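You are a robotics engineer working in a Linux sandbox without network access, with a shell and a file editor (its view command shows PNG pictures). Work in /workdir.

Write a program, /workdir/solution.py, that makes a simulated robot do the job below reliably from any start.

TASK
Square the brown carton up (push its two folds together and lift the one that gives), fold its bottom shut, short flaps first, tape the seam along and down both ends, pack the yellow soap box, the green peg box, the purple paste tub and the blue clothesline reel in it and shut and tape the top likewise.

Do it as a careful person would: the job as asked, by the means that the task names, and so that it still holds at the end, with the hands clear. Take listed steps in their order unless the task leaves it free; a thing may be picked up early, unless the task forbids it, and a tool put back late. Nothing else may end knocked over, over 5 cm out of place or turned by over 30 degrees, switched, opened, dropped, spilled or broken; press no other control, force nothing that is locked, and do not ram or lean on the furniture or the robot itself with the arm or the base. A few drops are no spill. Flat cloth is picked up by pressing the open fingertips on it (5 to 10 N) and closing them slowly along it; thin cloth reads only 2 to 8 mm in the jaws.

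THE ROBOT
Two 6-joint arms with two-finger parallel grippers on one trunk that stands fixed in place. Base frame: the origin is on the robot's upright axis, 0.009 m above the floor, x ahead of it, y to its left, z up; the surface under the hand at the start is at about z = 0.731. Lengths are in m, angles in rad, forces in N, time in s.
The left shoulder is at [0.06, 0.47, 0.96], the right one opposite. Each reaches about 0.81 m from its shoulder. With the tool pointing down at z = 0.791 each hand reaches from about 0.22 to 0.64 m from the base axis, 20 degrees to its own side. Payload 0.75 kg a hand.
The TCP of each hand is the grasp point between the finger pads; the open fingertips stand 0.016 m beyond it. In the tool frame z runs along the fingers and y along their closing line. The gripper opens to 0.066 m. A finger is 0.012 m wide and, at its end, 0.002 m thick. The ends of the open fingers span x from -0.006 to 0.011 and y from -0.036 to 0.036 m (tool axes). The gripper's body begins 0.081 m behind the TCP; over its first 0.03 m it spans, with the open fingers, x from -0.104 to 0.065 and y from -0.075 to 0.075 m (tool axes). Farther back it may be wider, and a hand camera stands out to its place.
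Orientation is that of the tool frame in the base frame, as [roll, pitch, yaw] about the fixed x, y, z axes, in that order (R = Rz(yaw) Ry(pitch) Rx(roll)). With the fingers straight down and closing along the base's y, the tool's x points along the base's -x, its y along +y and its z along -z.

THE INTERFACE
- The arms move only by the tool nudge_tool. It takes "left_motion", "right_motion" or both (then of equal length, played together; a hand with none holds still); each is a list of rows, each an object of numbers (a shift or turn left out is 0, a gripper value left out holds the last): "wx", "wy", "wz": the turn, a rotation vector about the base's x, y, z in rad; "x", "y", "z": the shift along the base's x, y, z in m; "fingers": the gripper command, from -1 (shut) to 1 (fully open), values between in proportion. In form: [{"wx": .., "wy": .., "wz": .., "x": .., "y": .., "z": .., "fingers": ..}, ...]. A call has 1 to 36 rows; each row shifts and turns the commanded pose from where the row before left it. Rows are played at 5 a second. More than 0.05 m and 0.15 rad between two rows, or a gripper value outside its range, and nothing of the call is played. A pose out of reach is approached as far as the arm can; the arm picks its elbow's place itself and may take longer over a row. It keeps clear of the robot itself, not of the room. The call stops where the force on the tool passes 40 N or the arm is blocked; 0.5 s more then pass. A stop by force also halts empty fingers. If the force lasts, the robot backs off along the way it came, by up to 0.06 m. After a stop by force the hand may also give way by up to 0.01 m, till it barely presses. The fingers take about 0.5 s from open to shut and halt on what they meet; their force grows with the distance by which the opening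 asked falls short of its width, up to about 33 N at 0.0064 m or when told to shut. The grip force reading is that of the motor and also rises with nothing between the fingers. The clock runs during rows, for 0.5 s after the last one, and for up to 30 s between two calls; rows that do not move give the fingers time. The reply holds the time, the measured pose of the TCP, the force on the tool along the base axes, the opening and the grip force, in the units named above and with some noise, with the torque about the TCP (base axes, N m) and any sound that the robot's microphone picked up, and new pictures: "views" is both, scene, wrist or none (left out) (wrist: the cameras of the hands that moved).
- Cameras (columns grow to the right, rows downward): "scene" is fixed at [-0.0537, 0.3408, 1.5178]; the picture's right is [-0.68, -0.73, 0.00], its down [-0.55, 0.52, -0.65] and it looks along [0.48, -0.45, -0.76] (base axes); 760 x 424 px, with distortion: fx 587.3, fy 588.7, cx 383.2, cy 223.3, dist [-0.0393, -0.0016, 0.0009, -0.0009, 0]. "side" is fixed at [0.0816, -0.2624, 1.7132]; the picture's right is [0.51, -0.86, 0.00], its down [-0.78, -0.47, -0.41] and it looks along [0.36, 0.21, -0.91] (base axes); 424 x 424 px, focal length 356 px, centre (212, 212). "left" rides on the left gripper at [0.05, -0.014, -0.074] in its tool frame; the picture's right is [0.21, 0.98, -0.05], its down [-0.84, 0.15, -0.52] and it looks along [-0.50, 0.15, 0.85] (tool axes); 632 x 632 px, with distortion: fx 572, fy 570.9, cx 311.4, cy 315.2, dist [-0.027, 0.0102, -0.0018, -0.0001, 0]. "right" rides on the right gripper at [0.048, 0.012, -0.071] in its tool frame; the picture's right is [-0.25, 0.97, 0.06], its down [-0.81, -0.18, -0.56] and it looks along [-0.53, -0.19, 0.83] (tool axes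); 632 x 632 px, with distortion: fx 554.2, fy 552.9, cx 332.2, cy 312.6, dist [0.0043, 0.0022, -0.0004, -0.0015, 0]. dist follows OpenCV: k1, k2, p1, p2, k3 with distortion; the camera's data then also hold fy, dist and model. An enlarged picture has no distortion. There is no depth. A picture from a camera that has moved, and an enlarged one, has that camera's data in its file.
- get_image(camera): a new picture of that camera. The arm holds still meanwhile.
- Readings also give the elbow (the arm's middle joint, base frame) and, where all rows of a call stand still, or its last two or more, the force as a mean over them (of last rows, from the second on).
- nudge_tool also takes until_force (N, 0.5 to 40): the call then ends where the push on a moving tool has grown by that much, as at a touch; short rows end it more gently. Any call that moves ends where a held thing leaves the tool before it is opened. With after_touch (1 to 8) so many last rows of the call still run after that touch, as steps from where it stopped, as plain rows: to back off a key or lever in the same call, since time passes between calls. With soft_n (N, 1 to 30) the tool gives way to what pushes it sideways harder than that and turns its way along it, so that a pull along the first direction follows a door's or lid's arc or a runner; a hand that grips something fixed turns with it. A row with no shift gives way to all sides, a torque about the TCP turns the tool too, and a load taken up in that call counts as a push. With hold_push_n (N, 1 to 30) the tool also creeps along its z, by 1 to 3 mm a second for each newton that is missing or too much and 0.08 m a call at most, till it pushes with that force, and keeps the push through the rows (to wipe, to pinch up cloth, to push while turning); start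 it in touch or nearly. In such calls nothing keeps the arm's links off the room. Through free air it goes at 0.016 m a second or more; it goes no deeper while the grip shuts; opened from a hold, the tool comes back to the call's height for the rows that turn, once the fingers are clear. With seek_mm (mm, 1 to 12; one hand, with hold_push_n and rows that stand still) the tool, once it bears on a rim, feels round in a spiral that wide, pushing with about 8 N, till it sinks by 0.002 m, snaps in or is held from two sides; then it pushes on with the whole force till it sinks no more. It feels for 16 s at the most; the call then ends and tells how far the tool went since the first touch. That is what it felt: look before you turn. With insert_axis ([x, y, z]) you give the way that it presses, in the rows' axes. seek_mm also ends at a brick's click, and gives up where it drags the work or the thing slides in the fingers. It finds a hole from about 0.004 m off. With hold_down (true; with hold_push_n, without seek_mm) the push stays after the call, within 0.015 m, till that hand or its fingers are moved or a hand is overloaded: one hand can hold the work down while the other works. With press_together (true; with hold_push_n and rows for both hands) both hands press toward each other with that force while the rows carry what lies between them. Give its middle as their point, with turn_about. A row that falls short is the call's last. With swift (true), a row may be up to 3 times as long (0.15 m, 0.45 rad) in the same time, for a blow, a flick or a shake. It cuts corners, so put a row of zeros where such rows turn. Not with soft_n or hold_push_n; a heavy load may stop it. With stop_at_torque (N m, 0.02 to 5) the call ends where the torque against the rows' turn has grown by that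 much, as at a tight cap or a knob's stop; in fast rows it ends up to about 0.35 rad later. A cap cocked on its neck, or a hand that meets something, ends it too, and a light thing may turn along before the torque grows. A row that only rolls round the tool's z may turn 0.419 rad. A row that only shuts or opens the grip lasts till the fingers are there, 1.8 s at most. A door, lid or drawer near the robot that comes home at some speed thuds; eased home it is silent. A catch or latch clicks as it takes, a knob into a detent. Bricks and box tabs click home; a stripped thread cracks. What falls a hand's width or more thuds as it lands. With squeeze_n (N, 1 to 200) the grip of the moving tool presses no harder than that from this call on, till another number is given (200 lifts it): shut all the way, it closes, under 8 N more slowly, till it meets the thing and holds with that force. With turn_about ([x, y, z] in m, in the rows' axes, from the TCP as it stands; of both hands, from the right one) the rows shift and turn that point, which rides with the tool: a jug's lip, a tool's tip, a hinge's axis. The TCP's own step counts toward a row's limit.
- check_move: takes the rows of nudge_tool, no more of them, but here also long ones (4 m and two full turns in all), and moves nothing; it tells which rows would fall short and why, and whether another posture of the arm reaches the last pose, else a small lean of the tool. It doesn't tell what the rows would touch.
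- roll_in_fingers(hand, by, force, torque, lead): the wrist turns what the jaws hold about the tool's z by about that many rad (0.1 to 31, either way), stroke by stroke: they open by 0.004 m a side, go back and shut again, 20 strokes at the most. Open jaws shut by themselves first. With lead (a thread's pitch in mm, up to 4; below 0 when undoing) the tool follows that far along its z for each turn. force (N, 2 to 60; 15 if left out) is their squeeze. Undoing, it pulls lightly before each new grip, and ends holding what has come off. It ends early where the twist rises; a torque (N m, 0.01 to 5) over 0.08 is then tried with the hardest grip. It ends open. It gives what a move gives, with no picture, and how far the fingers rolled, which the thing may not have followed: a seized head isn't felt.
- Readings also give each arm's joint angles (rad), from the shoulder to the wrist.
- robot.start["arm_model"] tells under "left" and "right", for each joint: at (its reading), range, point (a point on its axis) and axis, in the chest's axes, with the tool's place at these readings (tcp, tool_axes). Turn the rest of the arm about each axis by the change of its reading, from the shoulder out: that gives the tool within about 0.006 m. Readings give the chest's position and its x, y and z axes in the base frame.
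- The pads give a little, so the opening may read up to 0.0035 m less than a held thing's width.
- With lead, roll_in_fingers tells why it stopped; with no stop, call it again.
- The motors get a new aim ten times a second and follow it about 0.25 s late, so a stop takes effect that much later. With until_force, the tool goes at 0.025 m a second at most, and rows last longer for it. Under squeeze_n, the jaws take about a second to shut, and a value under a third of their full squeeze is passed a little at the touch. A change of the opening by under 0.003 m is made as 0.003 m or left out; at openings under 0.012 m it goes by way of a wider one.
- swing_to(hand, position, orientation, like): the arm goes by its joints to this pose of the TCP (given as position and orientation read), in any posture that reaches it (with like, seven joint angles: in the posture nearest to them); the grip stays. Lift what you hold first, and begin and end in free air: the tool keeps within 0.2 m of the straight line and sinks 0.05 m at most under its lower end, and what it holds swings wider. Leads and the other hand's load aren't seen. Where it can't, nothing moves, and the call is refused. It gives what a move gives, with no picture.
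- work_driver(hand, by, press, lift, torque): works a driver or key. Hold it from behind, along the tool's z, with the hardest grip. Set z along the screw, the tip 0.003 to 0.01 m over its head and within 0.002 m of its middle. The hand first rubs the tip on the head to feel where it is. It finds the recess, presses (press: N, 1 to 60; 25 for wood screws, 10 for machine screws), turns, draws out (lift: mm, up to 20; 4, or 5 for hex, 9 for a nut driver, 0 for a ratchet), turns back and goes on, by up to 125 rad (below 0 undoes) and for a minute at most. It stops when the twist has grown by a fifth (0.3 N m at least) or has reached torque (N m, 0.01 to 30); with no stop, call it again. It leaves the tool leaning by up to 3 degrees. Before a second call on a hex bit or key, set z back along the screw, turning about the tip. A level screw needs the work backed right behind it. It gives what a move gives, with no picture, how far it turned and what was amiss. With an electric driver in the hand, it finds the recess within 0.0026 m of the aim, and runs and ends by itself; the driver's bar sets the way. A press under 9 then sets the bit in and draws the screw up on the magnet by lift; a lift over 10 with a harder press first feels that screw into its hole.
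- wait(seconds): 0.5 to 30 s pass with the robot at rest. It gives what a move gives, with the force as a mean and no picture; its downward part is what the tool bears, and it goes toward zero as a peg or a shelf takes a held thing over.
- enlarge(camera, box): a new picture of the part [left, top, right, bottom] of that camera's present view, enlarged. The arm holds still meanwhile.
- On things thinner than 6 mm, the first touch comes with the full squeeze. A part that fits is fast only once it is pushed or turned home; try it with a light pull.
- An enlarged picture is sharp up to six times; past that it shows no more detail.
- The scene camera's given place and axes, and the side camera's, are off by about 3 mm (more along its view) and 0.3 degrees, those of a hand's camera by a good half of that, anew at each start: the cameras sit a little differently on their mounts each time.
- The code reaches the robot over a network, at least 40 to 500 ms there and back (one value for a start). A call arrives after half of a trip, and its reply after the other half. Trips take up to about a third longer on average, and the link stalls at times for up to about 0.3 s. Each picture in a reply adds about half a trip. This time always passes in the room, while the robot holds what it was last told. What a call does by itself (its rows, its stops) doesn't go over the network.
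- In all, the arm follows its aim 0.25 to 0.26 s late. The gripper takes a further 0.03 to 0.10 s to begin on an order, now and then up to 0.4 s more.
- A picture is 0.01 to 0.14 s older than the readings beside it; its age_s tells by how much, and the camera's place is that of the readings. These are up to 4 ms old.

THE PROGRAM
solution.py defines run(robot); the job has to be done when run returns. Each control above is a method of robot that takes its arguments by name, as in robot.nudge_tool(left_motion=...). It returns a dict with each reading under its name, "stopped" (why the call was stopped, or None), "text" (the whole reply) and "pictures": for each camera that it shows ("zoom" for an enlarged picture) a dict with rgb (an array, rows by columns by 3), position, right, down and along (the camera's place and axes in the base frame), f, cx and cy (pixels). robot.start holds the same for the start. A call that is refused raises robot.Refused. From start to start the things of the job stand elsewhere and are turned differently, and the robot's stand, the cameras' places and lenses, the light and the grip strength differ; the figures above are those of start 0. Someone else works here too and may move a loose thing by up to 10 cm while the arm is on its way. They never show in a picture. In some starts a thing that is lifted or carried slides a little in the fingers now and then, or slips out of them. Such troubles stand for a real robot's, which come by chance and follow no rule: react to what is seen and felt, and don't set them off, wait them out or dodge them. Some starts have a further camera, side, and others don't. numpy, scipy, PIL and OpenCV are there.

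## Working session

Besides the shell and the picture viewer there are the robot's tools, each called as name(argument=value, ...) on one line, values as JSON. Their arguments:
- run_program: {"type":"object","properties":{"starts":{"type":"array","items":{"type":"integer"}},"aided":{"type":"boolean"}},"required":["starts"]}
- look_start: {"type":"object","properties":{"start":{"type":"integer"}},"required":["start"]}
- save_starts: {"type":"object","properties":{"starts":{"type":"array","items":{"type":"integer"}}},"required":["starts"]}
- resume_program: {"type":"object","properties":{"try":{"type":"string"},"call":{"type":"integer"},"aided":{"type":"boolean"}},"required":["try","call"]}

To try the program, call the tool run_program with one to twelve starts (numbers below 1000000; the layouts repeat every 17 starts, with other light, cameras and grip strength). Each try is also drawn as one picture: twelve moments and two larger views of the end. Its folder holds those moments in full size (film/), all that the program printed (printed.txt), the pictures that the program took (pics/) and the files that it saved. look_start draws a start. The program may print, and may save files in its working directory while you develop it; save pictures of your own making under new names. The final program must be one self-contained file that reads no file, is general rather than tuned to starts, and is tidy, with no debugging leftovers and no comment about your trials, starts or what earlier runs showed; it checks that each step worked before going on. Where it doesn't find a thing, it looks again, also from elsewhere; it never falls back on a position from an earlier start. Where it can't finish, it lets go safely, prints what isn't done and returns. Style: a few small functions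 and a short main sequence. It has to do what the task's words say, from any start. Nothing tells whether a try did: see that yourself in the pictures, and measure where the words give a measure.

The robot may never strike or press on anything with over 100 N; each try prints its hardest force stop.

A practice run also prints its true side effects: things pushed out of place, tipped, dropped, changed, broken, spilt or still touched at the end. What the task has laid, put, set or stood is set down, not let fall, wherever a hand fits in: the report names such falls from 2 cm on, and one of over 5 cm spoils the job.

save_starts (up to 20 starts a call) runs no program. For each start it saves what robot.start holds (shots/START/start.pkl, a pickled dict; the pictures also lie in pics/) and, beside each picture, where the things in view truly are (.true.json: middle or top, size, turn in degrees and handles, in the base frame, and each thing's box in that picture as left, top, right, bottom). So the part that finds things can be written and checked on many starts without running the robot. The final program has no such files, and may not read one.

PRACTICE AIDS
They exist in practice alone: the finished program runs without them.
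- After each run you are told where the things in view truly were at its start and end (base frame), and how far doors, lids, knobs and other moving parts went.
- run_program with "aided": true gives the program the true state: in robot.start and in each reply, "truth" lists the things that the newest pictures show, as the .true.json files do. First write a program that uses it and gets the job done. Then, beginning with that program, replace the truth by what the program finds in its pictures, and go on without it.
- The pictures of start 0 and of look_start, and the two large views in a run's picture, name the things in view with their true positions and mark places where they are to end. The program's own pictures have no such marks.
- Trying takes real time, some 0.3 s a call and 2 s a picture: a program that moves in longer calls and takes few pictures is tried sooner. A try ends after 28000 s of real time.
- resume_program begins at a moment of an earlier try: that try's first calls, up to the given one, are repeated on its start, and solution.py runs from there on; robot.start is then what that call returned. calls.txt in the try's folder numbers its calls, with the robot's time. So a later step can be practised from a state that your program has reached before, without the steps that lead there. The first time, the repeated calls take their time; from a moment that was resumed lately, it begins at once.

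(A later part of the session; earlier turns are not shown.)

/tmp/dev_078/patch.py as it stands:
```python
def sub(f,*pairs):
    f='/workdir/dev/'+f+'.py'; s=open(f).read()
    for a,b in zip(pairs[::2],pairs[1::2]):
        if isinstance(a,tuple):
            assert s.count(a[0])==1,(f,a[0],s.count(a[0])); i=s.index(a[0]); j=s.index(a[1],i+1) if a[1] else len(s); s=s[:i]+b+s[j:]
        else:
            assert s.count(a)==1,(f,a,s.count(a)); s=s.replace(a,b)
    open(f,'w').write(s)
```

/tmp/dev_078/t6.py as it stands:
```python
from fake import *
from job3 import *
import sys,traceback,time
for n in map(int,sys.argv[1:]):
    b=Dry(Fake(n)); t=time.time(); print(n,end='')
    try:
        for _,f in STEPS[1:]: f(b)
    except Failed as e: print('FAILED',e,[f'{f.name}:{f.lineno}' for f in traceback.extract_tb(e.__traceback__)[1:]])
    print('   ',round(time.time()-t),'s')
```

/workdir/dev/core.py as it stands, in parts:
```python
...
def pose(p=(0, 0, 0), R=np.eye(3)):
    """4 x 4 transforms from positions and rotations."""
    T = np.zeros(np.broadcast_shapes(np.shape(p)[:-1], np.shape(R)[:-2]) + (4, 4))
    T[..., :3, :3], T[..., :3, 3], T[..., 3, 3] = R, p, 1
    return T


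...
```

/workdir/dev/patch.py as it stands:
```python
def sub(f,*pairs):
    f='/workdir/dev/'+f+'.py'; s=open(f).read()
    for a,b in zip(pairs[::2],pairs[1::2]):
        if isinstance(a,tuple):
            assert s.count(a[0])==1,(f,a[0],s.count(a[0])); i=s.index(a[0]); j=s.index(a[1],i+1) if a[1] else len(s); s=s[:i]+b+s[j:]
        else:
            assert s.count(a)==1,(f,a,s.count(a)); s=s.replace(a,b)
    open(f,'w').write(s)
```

```bash
cd /workdir && cat dev/job1.py dev/job3.py
```

```text
from vision import *

# ---------------------------------------------------------------- surveying the table

def bed(carton):
    """The frame on the table amid the wall on which the carton lies; x points away from the robot."""
    return carton.T @ pose(rot(Z, carton.form[0]) @ vec(-.085, 0, -.0505) - .004 * X, rot(Y, 90))


def survey(bench):
    """Finds the things of the job, and the errors of the arms and cameras."""
    first = list(bench.first.values())
    carton = Thing('carton', carton_shape, pose(SHELF_EDGE + (.17, -.2, -.088), rot(Y, -90)), (-88, 0, 0, 0, 0, 0))
    bench.discover(carton, first, .25, range(-48, 49, 8))
    F = bed(carton)
    bench.table = F[2, 3]
    board = Thing('board', board_shape, F @ pose((.08, .27, 0)), (.28, .183), [carton])
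    leaflet = Thing('leaflet', leaflet_shape, F @ pose((.23, -.06, 0)), (), [carton, board])
    bench.discover(board, first, .15, range(-30, 31, 10))
    bench.discover(leaflet, first, .14, range(-24, 25, 6))
    carton.rivals = [board]
    bench.find('right', carton, .1, range(-24, 25, 8))
    views = []
    for hand, (turn, roll, down, distance) in product(HANDS, ((35, 90, 55, .4), (0, 160, 45, .4), (-35, -90, 55, .4),
                                                              (0, -30, 65, .28), (20, 45, 50, .28), (0, 0, 45, .45))):
        bench.watch(hand, carton, turn, roll, down, distance)
        views.append(bench.view(hand))
    if bench.calibrate(views + [bench.view(camera, carton) for camera in bench.fixed]) < SURE:
        raise Failed('the cameras do not agree on the carton')
    F = bed(carton)
    bench.table = board.T[2, 3] = leaflet.T[2, 3] = F[2, 3]
    gun = Thing('gun', gun_shape, F @ pose((-.05, -.43, .029)))
    bench.find('right', gun, .2, range(-90, 91, 8))
    bench.find('left', board, .03, (-8, 0, 8), (.01, .01))
    views += [bench.view(camera) for camera in bench.first]
    leaflet.fit(views, ON_TABLE)
    bench.map_table(views)
    carton.rivals = [board, gun]
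    views = bench.views(board)
    for name, (shape, size) in GOODS.items():
        good, forms = Thing(name, shape, board.T @ pose(.012 * Z), size), tuple(.04 * vec(*size))
        if bench.discover(good, views, .2, range(0, 180, 15), forms) < SURE:
            bench.find('left', Thing(name, shape, board.T @ pose(.012 * Z), size), .25, range(0, 180, 15), forms)


# ---------------------------------------------------------------- squaring the carton up

def blade(side, down, slant, roll):
    """Shut fingers as a blade along a fold, leaning away from it to the side and slanted toward the robot."""
    return aim(-90 * side, down) @ rot(X, -side * slant) @ rot(Z, roll)


def stop_strokes(F):
    """The left fingertips stand on the table at the left fold, and later make way for the rising wall."""
    def stroke(x, down, slant, roll, rise):
        way = [(vec(x, .131, z + slant * 1e-4), down) for z in (.05, .012, .004)]
        way += [((x, .125, .004) + rot(X, -a) @ (0, -rise * part, .006), min(down, 138 - a)) for a, part in ((70, .5), (80, 1), (90, 1))]
        return [F @ tip_at(p, blade(1, lean, slant, roll)) for p, lean in way + [((x, .17, .07), 48), ((x, .3, .13), 48)]]
    return [(30 * (rise - x) + slant / 30 + (70 - down) / 16, stroke(x, down, slant, roll, rise))
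            for x, down, slant, roll, rise in product((0, -.035), (70, 62, 54), (0, 15, 30, 40), (-90, 90), (.01, .035))]


def lift_strokes(F, angle):
    """The right fingertips feel the table, take the right fold and, lying in its groove, lead it up and over."""
    def stroke(x, down, slant, roll):
        def fold(a):
            return vec(x, -.115, .0075) - .171 * rot(X, -max(a, angle)) @ Y
        way = [(vec(x, -.302, z), down) for z in (.05, .012, .004 + slant * 1e-4)]
        way += [(fold(0) - .016 * Y, down), (fold(0), down), (fold(14), down), (fold(14), 48)]
        way += [(fold(a), np.interp(a, (40, 90), (48, 70))) for a in range(20, 131, 10)]
        return [F @ tip_at(p, blade(-1, lean, slant, roll)) for p, lean in way]
    return [(abs(x) * 30 + slant / 30 + (down - 74) / 8, stroke(x, down, slant, roll))
            for x, down, slant, roll in product((0, -.03, .03), (74, 82, 90), (0, 15, 30), (90, -90))]


def open_walls(bench, carton):
    """Pushes the folds together, lifts the right one and holds the walls beyond square till they will stay square."""
    def squeeze(angle, force, share=1.):
        push = F[:3, :3] @ rot(X, -angle) @ vec(0, force, min(angle / 20, 4))
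        return dict(left=-share * push * (1, 1, 0), right=push)

    for _ in range(3):
        F = bed(carton)
        stop = bench.go('left', stop_strokes(F), 0, enough=.003)
        lift = bench.go('right', lift_strokes(F, carton.form[0] + 90), 0, enough=.003)
        if bench.look(carton) < .004:
            break
    bench.follow(dict(left=stop[1:2], right=lift[1:2]), 2)
    bench.follow(dict(left=stop[2:3], right=lift[2:3]), 2, .02, -14 * Z)
    stop, lift = (list(pose((.002 - bench.lag(hand)) * Z) @ stroke) for hand, stroke in zip(HANDS, (stop, lift)))
    bench.follow(dict(right=lift[3:4] * 2), 2)
    bench.move(dict(left=stop[2:3], right=lift[4:5]), .03, push=dict(squeeze(0, 8), left=squeeze(0, 6)['left'] - 6 * Z))
    bench.move(dict(right=lift[5:7]), .05)
    bench.press(squeeze(0, 16))
    bench.move(dict(left=stop[2:3], right=lift[7:10]), .05, push=squeeze(40, 14))
    bench.move(dict(left=stop[2:3], right=lift[10:12]), .05, push=squeeze(60, 16, .5))
    bench.note()  # dev
    bench.move(dict(left=stop[3:6], right=lift[12:15]), .05, push=squeeze(90, 16, 0))
    bench.move(dict(left=stop[6:]))
    bench.note()  # dev
    bench.move(dict(right=lift[15:]), .05, push=dict(right=-8 * Z))
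    bench.rest(60)
    bench.move(dict(right=lift[17:14:-1]), .05, push=dict(right=-5 * Z))
    bench.move(dict(right=[pose(.04 * Z) @ lift[14]]), .02, push=dict(right=NONE))


def square_up(bench):
    def lying_at(angle):
        carton.form = np.r_[angle - 90, carton.form[1:]]
        carton.T = F @ inv(bed(carton)) @ carton.T
        return bench.discover(carton, views, .12, (-8, 0, 8)) and carton.fit(views, (.02, .02, .01, 0, 0, .1, 8)), carton.T, carton.form

    carton = bench.things['carton']
    for _ in range(3):
        open_walls(bench, carton)
        F = bed(carton)
        carton.form[0] = 0
        carton.T = F @ inv(bed(carton)) @ carton.T
        bench.watch('left', carton, -35, down=35)
        views = bench.views(carton, False)
        _, carton.T, carton.form = max(map(lying_at, (10, 35, 60, 90)), key=lambda seen: seen[0])
        bench.show(carton, 'square')  # dev
        if abs(carton.form[0]) < 12:
            return
    raise Failed('the carton does not stay square')
from job2 import *

# ---------------------------------------------------------------- packing

SLOTS = {'soap box': (-.048, .066), 'peg box': (.042, .06), 'paste tub': (.042, -.022), 'clothesline reel': (-.048, -.016)}


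def grip_on(turn, tilt, pitch):
    """A grip across a good, in its frame: turned, tilted toward one finger and pitched about the closing line."""
    R = rot(Z, turn) @ rot(X, tilt) @ rot(Y, pitch) @ aim(0, 90)
    return tip_at(.008 * R[:, 2] * (1, 1, 0) + max(.015, .004 + .033 * abs(R[2, 1])) * Z, R)


def down_to(T, height=.07):
    return [pose(height * Z) @ T, T]


def turns_of(good):
    return range(0, 360, 180 if len(good.form) == 3 else 30)


def slot_of(bench, good):
    """Where a good is let go; it leans toward the middle, since only there the hand fits in."""
    x, y = SLOTS[good.name]
    return bench.things['carton'].T @ pose((x, y, -.085), rot(Y, -555 * x) @ rot(Z, 90))


def packing_grips(bench, good):
    """The grips, with their costs, with which the right hand best reaches into the carton."""
    blocks = bench.room('carton', *GOODS) + list(bench.things['carton'].blocks(False))
    rated = [(abs(pitch) / 30 + bench.choose('right', [(0, down_to(slot_of(bench, good) @ grip_on(turn, 0, pitch), .21))],
                                             blocks, good.form[-2] + .012, None, .008)[0], turn, pitch)
             for turn, pitch in product((0, 180), (0, -15, 15, -22, 22))]
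    return [(cost, grip_on(turn, 0, pitch)) for (cost, _, pitch), turn in product(sorted(rated)[:4], turns_of(good))]


def ground(bench, T):
    """The height of the board or of the table under T."""
    over = block_distance(level(T, bench.table)[:3, 3], bench.things['board'].blocks()) < .001
    return bench.table + .012 * over


def is_packed(bench, good):
    corners = place(inv(bench.things['carton'].T), good.corners())
    return (np.abs(corners.mean(0)[:2]) < (.075, .11)).all() and corners[:, 2].max() < -.005


def find_good(bench, good):
    """Looks for a good that is not where it should be, with the nearer hand first."""
    last = level(good.T, bench.table + .006)
    for hand in HANDS[::1 if last[1, 3] > 0 else -1]:
        with suppress(Failed):
            good.T = last
            bench.find(hand, good, .3, range(0, 180, 15))
            good.T = level(good.T, ground(bench, good.T))
            return
    raise Failed(f'the {good.name} is not to be seen')


def pick(bench, hand, good, grips):
    """Takes a good with the best of the grips."""
    stroke = bench.approach(hand, good, lambda: [(cost, down_to(good.T @ grip)) for cost, grip in grips], .066)
    good.home = level(good.T, ground(bench, good.T))
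    low = good.home @ inv(good.T) @ stroke[1]
    if not bench.follow({hand: [pose(.03 * Z) @ low, low]}, 2, .05) or norm(bench.lag(hand)) > .012:
        raise Failed(f'the fingers do not get round the {good.name}')
    bench.grip({hand: 0}, squeeze_n=10)
    if abs(bench.width(hand) - good.form[-2]) > .01:
        raise Failed(f'the {good.name} is not between the fingers')
    bench.carry(hand, good, .1)
    bench.move({hand: stroke[:1]}, .08, push={hand: NONE})
    bench.check_grip(good)


def set_down(bench, good, T, height, turns=(0,)):
    """Lowers the held good from a height to the pose T and lets go."""
    hand, blocks = good.hand, bench.room('carton', *GOODS) + list(bench.things['carton'].blocks(False))
    strokes = [(0, down_to(T @ pose(R=rot(Z, turn)) @ good.grip, height)) for turn in turns]
    stroke = bench.choose(hand, strokes, blocks, bench.width(hand), None, .008)[1]
    if stroke is None:
        raise Failed(f'the {hand} hand cannot set the {good.name} down')
    goal = bench.go(hand, [(0, stroke)], enough=-1)[1] @ inv(good.grip)
    low = goal @ bench.check_grip(good)
    bench.follow({hand: [pose(z * Z) @ low for z in np.linspace(height, 0, int(height / .05) + 2)] + [low]}, 2, .08)
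    bench.press({hand: NONE})
    bench.release(good, bench.width(hand) + .012, T[2, 3])
    bench.move({hand: [low @ pose(-.025 * Z), pose(height * Z) @ low @ pose(-.01 * Z)]}, .08)


def hand_over(bench, good, right_grips):
    """The left hand sets a good down where the right one can take it."""
    def costs(T):
        yield bench.crowding(good, .005) if T[2, 3] == bench.table else 1000 * max(0, block_distance(good.corners()[::2], [top]).max())
        yield bench.rate('right', [(cost, down_to(T @ grip)) for cost, grip in right_grips], .066, (good.name,), .003)
        yield bench.rate('left', [(cost, down_to(T @ grip)) for cost, grip in left_grips], .066, (good.name,), .003)

    def rated(grips, T):
        return sorted([(cost + bench.rate('left', [(0, down_to(T @ grip))], .066, (good.name,), .003), grip) for cost, grip in grips],
                      key=lambda g: g[0])

    top = next(bench.things['board'].blocks())
    left_grips = rated([(abs(tilt) / 6 + abs(pitch) / 30, grip_on(turn, tilt, pitch))
                        for turn, tilt, pitch in product(turns_of(good), (0, 12, -12, 22, -22), range(-45, 46, 15))], good.T)[:8]
    spot = bench.best_place(good, [(3 * np.hypot(x - .35, y), pose((x, y, bench.table + z), rot(Z, yaw))) for x, y, z, yaw in product(
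        np.arange(.28, .5, .04), np.arange(-.08, .13, .04), (0, .012), range(0, 360, 30))], costs)
    pick(bench, 'left', good, rated(left_grips, spot)[:1])
    set_down(bench, good, spot, .07)
    bench.watch('left', bench.things['carton'], 20, down=45, distance=.55)


def put_in(bench, good):
    grips = packing_grips(bench, good)
    if bench.rate('right', [(cost, down_to(good.T @ grip)) for cost, grip in grips], .066, (good.name,), .003) > grips[0][0] + 1.5:
        hand_over(bench, good, grips)
    pick(bench, 'right', good, grips)
    see_carton(bench)
    set_down(bench, good, slot_of(bench, good), .21, turns_of(good))
    good.T = level(good.T, bench.table + .009)
    bench.watch('right', good, down=80, distance=.38)
    bench.look(good, spread=(.02, .02, .003, .05, .05, .1))
    bench.inside()  # dev


def pack(name, bench):
    good = bench.things[name]
    if good.home is not None:
        find_good(bench, good)
    if not is_packed(bench, good):
        good.home = good.T
        put_in(bench, good)
    if not is_packed(bench, good):
        raise Failed(f'the {name} is not in the carton')


# ---------------------------------------------------------------- the job

STEPS = [('finding the things', survey), ('squaring the carton up', square_up), ('standing it bottom up', stand_up),
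         ('folding the bottom shut', fold_shut), ('taping the bottom', tape_bottom), ('turning the carton upright', turn_over),
         *[(f'packing the {name}', partial(pack, name)) for name in SLOTS],
         ('folding the top shut', fold_shut), ('taping the top', tape_top)]


def let_go(bench):
    """Sets down what is held where it came from, and draws the hands back."""
    for thing in bench.things.values():
        with suppress(Failed):
            if thing.hand and thing.name in GOODS:
                bench.check_grip(thing)
                set_down(bench, thing, thing.home, .07)
            elif thing.hand:
                put_gun(bench, thing.home)
        if thing.hand and bench.width(thing.hand) < .012:
            bench.release(thing, .02, thing.home[2, 3])
    for hand, arm in bench.arms.items():
        with suppress(Failed):
            if not arm.mass:
                bench.grip({hand: min(bench.width(hand) + .015, .066)}, squeeze_n=200)
            if gap(arm.balls(arm.q), bench.room()) < .02:
                bench.leave(hand, pose(), .02 * Z - .06 * bench.tool(hand)[:3, 2])


def attempt(bench, step, tries=3):
    """Does a step, and again if it did not work; gives what went wrong at the last try, or None."""
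    for _ in range(tries):
        try:
            return step(bench)
        except (Failed, bench.robot.Refused) as error:
            trouble = error
            bench.failed(error)  # dev
            let_go(bench)
    return trouble


def run(robot):
    bench = Bench(robot)
    for i, (_, step) in enumerate(STEPS):
        trouble = attempt(bench, step)
        if trouble:
            print(f'Stopped because {trouble}. Not done:', '; '.join(words for words, _ in STEPS[i:]))
            return
```

```bash
cd /workdir && cat dev/job2.py
```

```text
from job1 import *

# ---------------------------------------------------------------- folding the flaps

FAR, LEFT, NEAR, RIGHT = range(4)
ON_FLAPS, ON_BOTTOM = .187, .105


def flap(K, which, angle):
    """A flap's frame: x points outward, y along the hinge and z along the flap."""
    return K @ pose(R=rot(Z, 90 * which)) @ pose((.12, 0, -.004) if which % 2 else (.085, 0, 0), rot(Y, -angle))


def see_carton(bench, *flaps):
    """Looks at the standing carton, whose flaps should be at the given angles; gives its pose."""
    carton = bench.things['carton']
    carton.form[1:1 + len(flaps)] = flaps
    bench.look(carton, (3, 8, 8, 8, 8))
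    return carton.T


def push_strokes(K, side):
    """The edge of the lower pad pushes a short flap down."""
    def stroke(turn, roll):
        poses = []
        for angle, off in [(0, .035)] + [(a, .003) for a in (0, 0, 8, 16, 24, 32, 40, 50, 60, 70, 80, 90, 96, 75, 50)] + [(40, .03)]:
            R = K[:3, :3] @ aim(turn - 90 * side, min(35, 28 + .7 * angle), roll)
            poses.append(tip_at(place(flap(K, 2 - side, angle), (off, -.038 * side, .064)) + .02 * R[:, 1] * np.sign(R[2, 1]), R))
        return poses
    return [(abs(turn) / 20, stroke(turn, roll)) for turn, roll in product((0, -15, 15), (90, -90))]


def crease_strokes(K):
    """The jaws straddle the right wall and squeeze its flap against it."""
    way = ((0, 100), (8, 50), (13, 30), (19, 12), (19, -2), (20, -14), (20, -23), (19, -30), (16, -33), (13, -36), (13, -38),
           (13, -38), (22, -25), (22, 100))
    return [(abs(tilt - 5) / 5, [K @ tip_at(vec(24, y - 122, z - 4) / 1000, rot(Y, -25) @ rot(X, -tilt) @ aim(90, 90, 90)) for y, z in way])
            for tilt in (5, 15, -5)]


def turn_strokes(K, side):
    """The fingers pinch the end of a long flap and turn it down."""
    def stroke(down, roll):
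        T = tip_at((0, .097, .072 - down * 2e-4), aim(-90, down, roll))
        poses = [flap(K, 1 - side, angle) @ T for angle in (0, 10, 20, 30, 40, 50, 60, 70, 78, 80, 59 - 9 * side)]
        return [poses[0] @ pose(-.05 * Z)] + poses + [poses[-1] @ pose(-.05 * Z)]
    return [(abs(down - 10) / 10, stroke(down, roll)) for down, roll in product((-10, 0, 10, 20), (0, 180))]


def seam_strokes(K):
    """The open left fingers come down astride the seam."""
    return [(abs(turn) / 10 + abs(down - 40) / 10,
             [K @ tip_at((0, .07, z), aim(turn - 90, down)) for z in (.1, .07, .06, .045, .03, .015, .006)])
            for turn, down in product((0, -15, 15, -30), (25, 33, 40, 50))]


def crease(bench, K):
    """Folds the right short flap over so far and so long that it stays down."""
    stroke = bench.go('right', crease_strokes(K), .066)
    bench.move(dict(right=stroke[1:2]))
    for part, opening in ((stroke[2:6], .044), (stroke[6:9], .026)):
        bench.follow(dict(right=part))
        bench.grip(dict(right=opening))
    bench.follow(dict(right=stroke[9:-2]))
    bench.note('deep')  # dev
    bench.rest(60)
    bench.grip(dict(right=.066))
    bench.move(dict(right=stroke[-2:-1]), push=dict(right=NONE))
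    bench.move(dict(right=stroke[-1:]))


def turn_down(bench, K, hand):
    """Turns a long flap nearly shut and keeps hold of it; gives the rest of the stroke."""
    stroke = bench.go(hand, turn_strokes(K, bench.arms[hand].side), .04)
    bench.follow({hand: stroke[1:2] * 2}, 3)
    bench.grip({hand: 0})
    bench.press({hand: bench.arms[hand].push - 2 * Z})
    bench.follow({hand: stroke[2:-2]}, 4)
    return stroke[-2:]


def fold_shut(bench):
    """Folds the upper flaps shut, the short ones first, and leaves the left hand holding the seam down."""
    K = see_carton(bench)
    strokes = {hand: bench.go(hand, push_strokes(K, arm.side), .04) for hand, arm in bench.arms.items()}
    bench.move({hand: strokes[hand][1:2] for hand in HANDS}, .05)
    bench.follow({hand: strokes[hand][2:-3] for hand in HANDS})
    bench.note('short')  # dev
    bench.rest(20)
    bench.move(dict(right=strokes['right'][-3:-1]), .05, push=dict(right=NONE))
    bench.move(dict(right=strokes['right'][-1:]), .05)
    bench.leave('right', K, (0, -.03, .04))
    crease(bench, see_carton(bench, 0, 95, 0, 55))
    near = turn_down(bench, see_carton(bench, 0, 95, 0, 95), 'right')
    bench.leave('left', K, (0, 0, .02), (0, .13, .03))
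    far = turn_down(bench, see_carton(bench, 0, 90, 80), 'left')
    bench.rest(60)
    bench.move(dict(left=far[:1], right=near[:1]), .06, push=dict(left=NONE))
    bench.grip(dict(left=.03))
    bench.move(dict(left=far[1:]))
    hold = bench.go('left', seam_strokes(see_carton(bench, 48, 90, 68)), .066)
    bench.follow(dict(left=hold[1:5]))
    bench.press(dict(right=NONE))
    bench.grip(dict(right=.016))
    bench.move(dict(right=near[1:]), .06)
    bench.follow(dict(left=hold[5:]), 10)
    bench.press(dict(left=-10 * Z))
    see_carton(bench, 90, 90, 90)


# ---------------------------------------------------------------- taping

def gun_grip(slant=30):
    """The tool's pose on the gun. The more the fingers slant along the handle, the firmer they hold it."""
    return pose(.043 * X, rot(Y, -slant) @ aim(0, 90, 180)) @ pose(.006 * Z)


def gun_strokes(G, held, spare=0):
    """The fingers come down on the handle and tip the gun up on its nose, first letting it swivel to the slant of `held`."""
    corners, pivot = np.vstack(gun_shape()['red orange yellow']) - .005 * Z, pose(.043 * X)
    inward = unit(vec(*Arm('right').shoulder[:2], G[2, 3]) - G[:3, 3])

    def stroke(slant, turn, shift, way, tip):
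        swivel = rot(Y, np.degrees(np.arcsin(held[0, 2])) - slant)
        tips = [*blend(pose(), pose(R=swivel), (0, .5)), *blend(pose(R=swivel), pose(R=rot(rot(Z, way) @ Y, tip)), (0, .3, .6, 1))]
        poses = [pose(shift * (1 - T[2, 2])) @ G @ pivot @ pose(R=rot(Z, turn)) @ T @ inv(pivot) for T in tips]
        poses = [pose((G[2, 3] - .029 + spare * (.3 - T[2, 0]) - place(T, corners)[:, 2].min()) * Z) @ T @ grip
                 for T, grip in zip(poses, blend(gun_grip(slant), held, (0, .5, 1, 1, 1, 1)))]
        return [pose(.08 * Z) @ poses[0]] + poses + [pose(.04 * Z) @ poses[-1]]
    return [(abs(slant - 20) / 40 + abs(turn) / 10 + 4 * norm(shift - .15 * G[:3, 0]) + abs(way) / 100 + (72 - tip) / 10,
             stroke(slant, turn, shift, way, tip))
            for slant, turn, shift, way, tip in product((0, 15, 28), (0, 8, -8, 16, -16), (.15 * G[:3, 0], NONE, .3 * inward, -.25 * inward),
                                                        (0, 40, -40), (72, 55))]


def gun_poses(K, held, places):
    """Tool poses from the roller's place on the carton and the gun's elevation, swing and lean."""
    def tool(y, z, elevation, swing=0, x=0, lean=0):
        R = rot(Z, swing) @ rot(Y, -lean) @ rot(X, elevation) @ np.transpose([-Y, Z, -X])
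        return K @ pose((x, y, z), R) @ pose(-ROLLER) @ held
    return [tool(*numbers) for numbers in places]


def right_end_strokes(K, held):
    way = ((-.16, .03), (-.16, -.042), (-.124, -.042), (-.124, -.02), (-.124, 0), (-.138, .022))
    return [(abs(e - 115) / 15, gun_poses(K, held, [(y, z, e) for y, z in way])) for e in (115, 125, 100, 88)]


def top_strokes(K, held):
    way = [(-.106, .026)] + [(y, .0145) for y in np.linspace(-.106, .117, 10)]
    return [(abs(e - 100) / 15, gun_poses(K, held, [(y, z, np.interp(y, (-.11, 0, .065, .117), (e, e, 86, 66))) for y, z in way]))
            for e in (100, 112, 88)]


def left_end_strokes(K, held):
    def stroke(e, swing, lean):
        way = ((.134, .02, 50), (.145, -.002, e), (.127, -.002, e), (.127, -.021, e), (.127, -.042, e), (.139, -.048, 56),
               (.165, -.045, 56), (.15, .06, 75))
        return gun_poses(K, held, [(y, z, up, swing, 0, lean * (up == e)) for y, z, up in way])
    return [((e - 29) / 3 + swing / 2 + lean / 8, stroke(e, swing, lean)) for e, swing, lean in product((29, 33, 37), (0, 3, 6), (0, 6, 12))]


def steady_strokes(K):
    """The left fingers press on the far edge of the carton."""
    return [(abs(down - 40) / 20, [K @ tip_at((.066, y, z), aim(turn - 90, down, roll)) for z in (.03, .004)])
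            for y, turn, down, roll in product((.09, .06, .03), (0, -15, -30), (20, 30, 45), (45, 90, 135))]


def hold_gun(bench):
    return bench.check_grip(bench.things['gun'], ROLLER, (gun_grip(36), gun_grip(49)))


def take_gun(bench):
    gun = bench.things['gun']
    for _ in range(3):
        stroke = bench.approach('right', gun, lambda: gun_strokes(gun.T, gun_grip()), .05)
        bench.follow(dict(right=[pose(.035 * Z) @ stroke[1]]), 3)
        if bench.follow(dict(right=[pose(.005 * Z) @ stroke[1], stroke[1]]), 3, .04) and norm(bench.lag('right')) < .01:
            bench.grip(dict(right=0), squeeze_n=12)
            if .018 < bench.width('right') < .034:
                break
        bench.grip(dict(right=.05), squeeze_n=200)
        bench.leave('right', pose(), .08 * Z)
    else:
        raise Failed('the gun cannot be gripped')
    gun.home = gun.T if gun.home is None else gun.home
    bench.carry('right', gun, .25)
    bench.move(dict(right=stroke[2:4]), .06, push=dict(right=NONE))
    bench.grip(dict(right=0), squeeze_n=200)
    gun.T = bench.measured('right') @ inv(gun_grip())
    bench.carry('right', gun, .4, (.12, .015, 0))
    bench.move(dict(right=stroke[4:]), .08)
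    hold_gun(bench)


def put_gun(bench, G):
    gun = bench.things['gun']
    for _ in range(2):
        stroke = bench.go('right', [(cost, poses[:0:-1]) for cost, poses in gun_strokes(G, hold_gun(bench), .014)], but=(), enough=-.003)
    bench.move(dict(right=stroke[1:]), .05)
    bench.follow(dict(right=[pose(-.004 * Z) @ stroke[-1]]), 2, .03, -5 * Z)
    bench.release(gun, .05, G[2, 3])
    bench.leave('right', G, .09 * Z)


def roll(bench, normal, force, most, poses):
    """Leads the roller through the poses on a face; where no tape is heard to unroll, it presses harder."""
    sunk = more = 0
    for T in poses:
        bench.heard = ''
        for more in np.arange(max(more - .5, 0), most - force + .1, 1.5):
            bench.follow(dict(right=[pose(-sunk * Z) @ T]), 3, .04, (force + more) * normal)
            sunk = np.clip(sunk - bench.lag('right')[2] * normal[2], -.008, .008)
            if 'rip' in bench.heard:
                break
        print(f'+{more}', end=' ')  # dev
    bench.roller(bench.things['carton'].T)  # dev


def run_tape(bench):
    """Runs the gun up the right end, along the seam and down the left end, while the left hand steadies the carton."""
    K, held = bench.things['carton'].T, gun_grip(36)
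    hanging = gun_poses(K, gun_grip(8), [(-.19, .04, 100)])
    bench.go('right', [(a + b, hanging + end + top) for (a, end), (b, top) in product(right_end_strokes(K, held), top_strokes(K, held))])
    for squeeze in (12, 200):  # in a looser grip the gun swings back if its weight has swivelled it
        bench.grip(dict(right=0), squeeze_n=squeeze)
    end = bench.onward('right', right_end_strokes(K, hold_gun(bench)))
    bench.move(dict(right=end[:2]))
    roll(bench, K[:3, 1], 6, 9, end[2:5])
    bench.move(dict(right=end[5:]), .05, push=dict(right=NONE))
    top = bench.onward('right', top_strokes(K, hold_gun(bench)))
    bench.follow(dict(right=top[:1] * 2), 3)
    roll(bench, -Z, 6.5, 11, top[1:5])
    bench.leave('left', K, (0, 0, .04), (.12, .15, .1))
    roll(bench, -Z, 7, 11.5, top[5:-2])
    K = see_carton(bench)
    end = bench.onward('right', left_end_strokes(K, hold_gun(bench)))
    steady = bench.go('left', steady_strokes(K), .01, enough=.025, other=bench.swept('right', top[-2:] + end[:-1]))
    bench.follow(dict(left=steady[1:]), 3)
    bench.press(dict(left=bench.arms['left'].push - 14 * Z))
    roll(bench, -Z, 4.5, 4.5, top[-2:])
    bench.move(dict(right=end[:1]), .05, push=dict(right=NONE))
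    bench.follow(dict(right=end[1:2]), 2, .05)
    roll(bench, -K[:3, 1], 5, 9.5, end[2:5])
    bench.move(dict(right=end[5:6]), .05, push=dict(right=NONE))
    bench.move(dict(right=end[6:7]), .05)
    bench.leave('left', K, (0, 0, .04), (.12, .15, .1))
    bench.move(dict(right=end[7:]), .08)


def check_tape(bench):
    """All along the seam and down both ends, some camera must show more orange than on the card at either side."""
    carton = bench.things['carton']
    for hand, turn in (('right', 40), ('left', 0)):
        end = Thing('end', partial(box_shape, 'orange'), carton.T @ pose((0, .13 * bench.arms[hand].side, -.05)), (.1, .002, .05))
        bench.watch(hand, end, turn, down=40, distance=.35)
    K = see_carton(bench, 90, 90, 90)
    spots = [(vec(0, y, .002), Z) for y in np.linspace(-.108, .108, 19)]
    spots += [(vec(0, .122 * side, z), side * Y) for side, z in product((-1, 1), (-.016, -.028, -.04))]
    points = place(K, [[spot + x * X for x in (-.05, -.012, .012, .05)] for spot, _ in spots])
    tints = []
    for view in bench.views(carton):
        uv, eye = view.project(points), place(inv(K), view.T[:3, 3])
        orange = sample(ndimage.uniform_filter(view.chroma @ (.5, -.85), 5), uv)
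        seen = (orange > .2).all(1) & [unit(eye - spot) @ normal > .2 for spot, normal in spots]
        tints.append(orange @ (-.5, .5, .5, -.5) * seen)
    print('   tint', *np.int32(np.max(tints, 0) * 100))  # dev
    if np.max(tints, 0).min() < .14:
        raise Failed('the tape has a gap')


def tape(bench, rest):
    """Tapes the upper seam; afterwards the gun is laid at `rest`."""
    if not bench.arms['left'].push.any():
        hold = bench.go('left', seam_strokes(see_carton(bench)), .066)
        bench.follow(dict(left=hold[1:]), 10)
        bench.press(dict(left=-10 * Z))
        see_carton(bench, 90, 90, 90)
    take_gun(bench)
    run_tape(bench)
    put_gun(bench, rest)
    check_tape(bench)


# ---------------------------------------------------------------- standing the carton up and turning it over

def raise_strokes(K, site):
    """The right hand pinches the upper bottom flap of the lying carton and carries the carton upright to the site."""
    middles = blend(K @ pose(-.0505 * Z, rot(Y, 90)), site @ pose(-.0505 * Z), (.1, .3, .6, .9, 1, 1))
    way = [pose((*M[:2, 3], site[2, 3] - ON_FLAPS + up + rot(Y, angle)[0] @ (.089, 0, .1365)), M[:3, :3] @ rot(Y, angle - 90 + sag))
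           @ pose(.0505 * Z) for M, angle, up, sag in zip(middles, (20, 45, 70, 90, 90, 90), (.01, .02, .03, .03, .025, 0), (0, 2, 3, 0, 0, 0))]

    def stroke(y, slant, roll):
        T = tip_at((.002, y, .05 + slant * 2e-4), aim(-90, 90 + slant, roll))
        poses = [pose(-.012 * Z) @ flap(K, FAR, -20) @ T] + [flap(W, FAR, 0) @ T for W in way]
        return [poses[0] @ pose(-.06 * Z)] + poses + [poses[-1] @ pose(-.05 * Z)]
    return [(abs(y) * 20, stroke(y, slant, roll))
            for (y, slant), roll in product(((.04, -25), (0, 0), (0, 25), (-.04, 45), (-.065, 60), (-.085, 80)), (0, 180))]


def flip_strokes(K, site, side):
    """The hands clamp the carton by its ends; the right one rolls it over, and the left one is its pivot."""
    start, end = K @ pose(-.064 * Z), site @ pose(-.039 * Z)
    way = blend(start, end, np.linspace(0, 1, 7))
    way[:, 2, 3] = K[2, 3]

    def grip(out, tilt, roll):
        return tip_at((0, side * (.122 + out), 0), aim(-90 * side, tilt, roll))

    def stroke(roll):
        return ([pose(.08 * Z) @ start @ grip(.03, 14, roll), start @ grip(.03, 14, roll), start @ grip(0, 14, roll)]
                + [T @ grip(0, 0 if roll else 7, roll * (1 - i / 6)) for i, T in enumerate(way)]
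                + [pose(up * Z) @ end @ grip(out, 14, 0) for up, out in ((.02, 0), (0, 0), (0, .025), (.1, .03))])
    return [(0, stroke(roll)) for roll in ((0,) if side > 0 else (180, -180))]


def sites(bench, height):
    """Poses for the carton, the cheaper the better both arms reach round it."""
    return [(10 * np.hypot(x - .39, y + .21) + abs(yaw - 55 - 180 * y) / 10, pose((x, y, bench.table + height), rot(Z, yaw)))
            for x, y, yaw in product(np.arange(.33, .48, .03), np.arange(-.3, -.08, .03), range(0, 40, 5))]


def working_costs(bench, K):
    """The costs of shutting and taping the carton where it stands at K."""
    for strokes in (left_end_strokes, right_end_strokes, top_strokes):
        yield bench.rate('right', strokes(K, gun_grip(40)), .026, ('carton', 'gun'))
    yield bench.rate('right', crease_strokes(K), .066)
    for hand, strokes in product(HANDS, (push_strokes, turn_strokes)):
        yield bench.rate(hand, strokes(K, bench.arms[hand].side), .04, ('carton', *GOODS))


def stand_up(bench):
    """Stands the carton bottom up and square where the arms can work on it."""
    def costs(K):
        yield bench.crowding(carton, .025)
        yield from working_costs(bench, K)
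        yield bench.rate('right', raise_strokes(lying, K), .05)
        yield bench.rate('right', grasps, .05, ('gun',), 0)
        for hand, arm in bench.arms.items():
            yield bench.rate(hand, [(0, poses[:10]) for _, poses in flip_strokes(K, K, arm.side)], .025, ('carton', 'gun'))

    carton = bench.things['carton']
    lying, grasps = carton.T, gun_strokes(bench.things['gun'].T, gun_grip())
    site = bench.best_place(carton, sites(bench, ON_FLAPS), costs)
    stroke = bench.approach('right', carton, lambda: raise_strokes(carton.T, site), .05)
    bench.move(dict(right=stroke[1:2]), .06)
    bench.grip(dict(right=0))
    bench.move(dict(right=stroke[2:-2]), .07)
    carton.T = pose(.02 * Z) @ site
    bench.watch('left', carton, down=60)
    bench.look(carton, (3, 4), (.02, .02, .01, .05, .05, .1))
    grip = inv(level(carton.T, site[2, 3])) @ stroke[-2]
    tipped = site @ pose((-.087, 0, -ON_FLAPS - .002), rot(Y, -4)) @ pose((.087, 0, ON_FLAPS))
    bench.move(dict(right=[pose(.015 * Z) @ tipped @ grip, tipped @ grip]), .04)
    carton.T = tipped
    for _ in range(4):
        bench.look(carton, (3, 4), (.02, .02, .005, .02, .03, .1))
        if abs(carton.form[0]) < 1:
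            break
        grip = pose(-np.clip(carton.form[0], -6, 6) * .003 * Y) @ grip
        bench.move(dict(right=[tipped @ grip]), .03)
    bench.move(dict(right=[site @ grip]), .03)
    bench.grip(dict(right=.05))
    bench.leave('right', bench.tool('right'), (0, 0, -.05))
    carton.T = site
    see_carton(bench, 0)


def tape_bottom(bench):
    """Tapes the bottom and lays the gun where it is out of the way of the hand that turns the carton over."""
    def costs(G):
        yield bench.crowding(gun, .03)
        yield bench.rate('right', flip_strokes(K, pose((ON_BOTTOM - ON_FLAPS) * Z) @ K, -1), .05, enough=.025)
        yield bench.rate('right', gun_strokes(G, gun_grip()), .05, ('gun',), 0)

    gun, K = bench.things['gun'], bench.things['carton'].T
    shifts = [vec(x, y, 0) for x, y in product(np.arange(-.15, .16, .05), np.arange(-.2, .01, .05))]
    tape(bench, bench.best_place(gun, [(5 * norm(shift), pose(shift) @ gun.T) for shift in shifts], costs))


def tape_top(bench):
    tape(bench, bench.things['gun'].home)


def turn_over(bench):
    def costs(site):
        yield bench.crowding(carton, .015)
        for hand, arm in bench.arms.items():
            yield bench.rate(hand, flip_strokes(K, site, arm.side), .025)
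        yield from working_costs(bench, site)

    def both(first, last):
        return {hand: strokes[hand][first:last] for hand in HANDS}

    def clamp(T, down=0):
        return {hand: -10 * arm.side * T[:3, 1] - down * Z for hand, arm in bench.arms.items()}

    carton, K = bench.things['carton'], see_carton(bench)
    shut, upright = carton.form, vec(-carton.form[0], 0, 0, 0, 0, 90)
    carton.form = upright
    site = bench.best_place(carton, sites(bench, ON_BOTTOM), costs)
    carton.form = shut
    strokes = {hand: bench.go(hand, flip_strokes(K, site, arm.side), .05 * (hand == 'right')) for hand, arm in bench.arms.items()}
    bench.move(both(1, 2))
    bench.follow({hand: blend(*strokes[hand][1:3], (.8, 1)) for hand in HANDS}, 2)
    bench.press(clamp(K))
    bench.move(both(3, 4), .06)
    bench.move(both(4, 10), .08, push=clamp(site))
    bench.note('180')  # dev
    bench.move(both(10, 11), .08)
    bench.move(both(11, 12), .03, push=clamp(site, 2))
    bench.press(dict(left=NONE, right=NONE))
    bench.move(both(12, 14), .08)
    carton.T, carton.form = site, upright
    see_carton(bench)
```

```bash
cd /workdir/dev && cat > p.py <<'E'
from patch import sub
sub('job3.py', "[pose(.03 * Z) @ low, low]}, 2, .05)", "[pose(.03 * Z) @ low, low, low]}, 2, .05)")
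E
python3 p.py; timeout 550 python3 t6.py 3 2>&1 | sed 's/+[0-9.]* //g' | tail -30 | cut -c1-150; ./stub None 3 0
```

```text
3   place carton [ 390. -240.] 15 5.0 [0.  2.2 0.1 0.  0.  0.7 0.1 0.  0.3 0.1 0.8 0.1 0. ]
   place gun [ 539. -642.] 42 1.7 [0.  0.6 0.6]
   place carton [ 390. -240.] 15 3.7 [0.  0.1 0.1 1.2 0.1 0.1 0.8 0.5 0.1 0.1 0.1]
   place soap b [360.   0.] -30 7.8 [0.  1.7 6.1]
   place peg bo [360.   0.] 150 2.8 [0.  2.5 0.3]
   place paste  [360.   0.] 60 1.8 [0.  1.5 0.3]
   place clothe [360.   0.] 30 1.2 [0.  0.9 0.3]
    58 sTraceback (most recent call last):
  File "/workdir/dev/p.py", line 2, in <module>
    sub('job3.py', "[pose(.03 * Z) @ low, low]}, 2, .05)", "[pose(.03 * Z) @ low, low, low]}, 2, .05)")
    ~~~^^^^^^^^^^^^^^^^^^^^^^^^^^^^^^^^^^^^^^^^^^^^^^^^^^^^^^^^^^^^^^^^^^^^^^^^^^^^^^^^^^^^^^^^^^^^^^^^
  File "/workdir/dev/patch.py", line 2, in sub
    f='/workdir/dev/'+f+'.py'; s=open(f).read()
                                 ~~~~^^^
FileNotFoundError: [Errno 2] No such file or directory: '/workdir/dev/job3.py.py'
```

```bash
cd /workdir/dev && sed -i "s/'job3.py'/'job3'/" p.py && python3 p.py && grep -c "low, low\]" job3.py
```

```text
1
```

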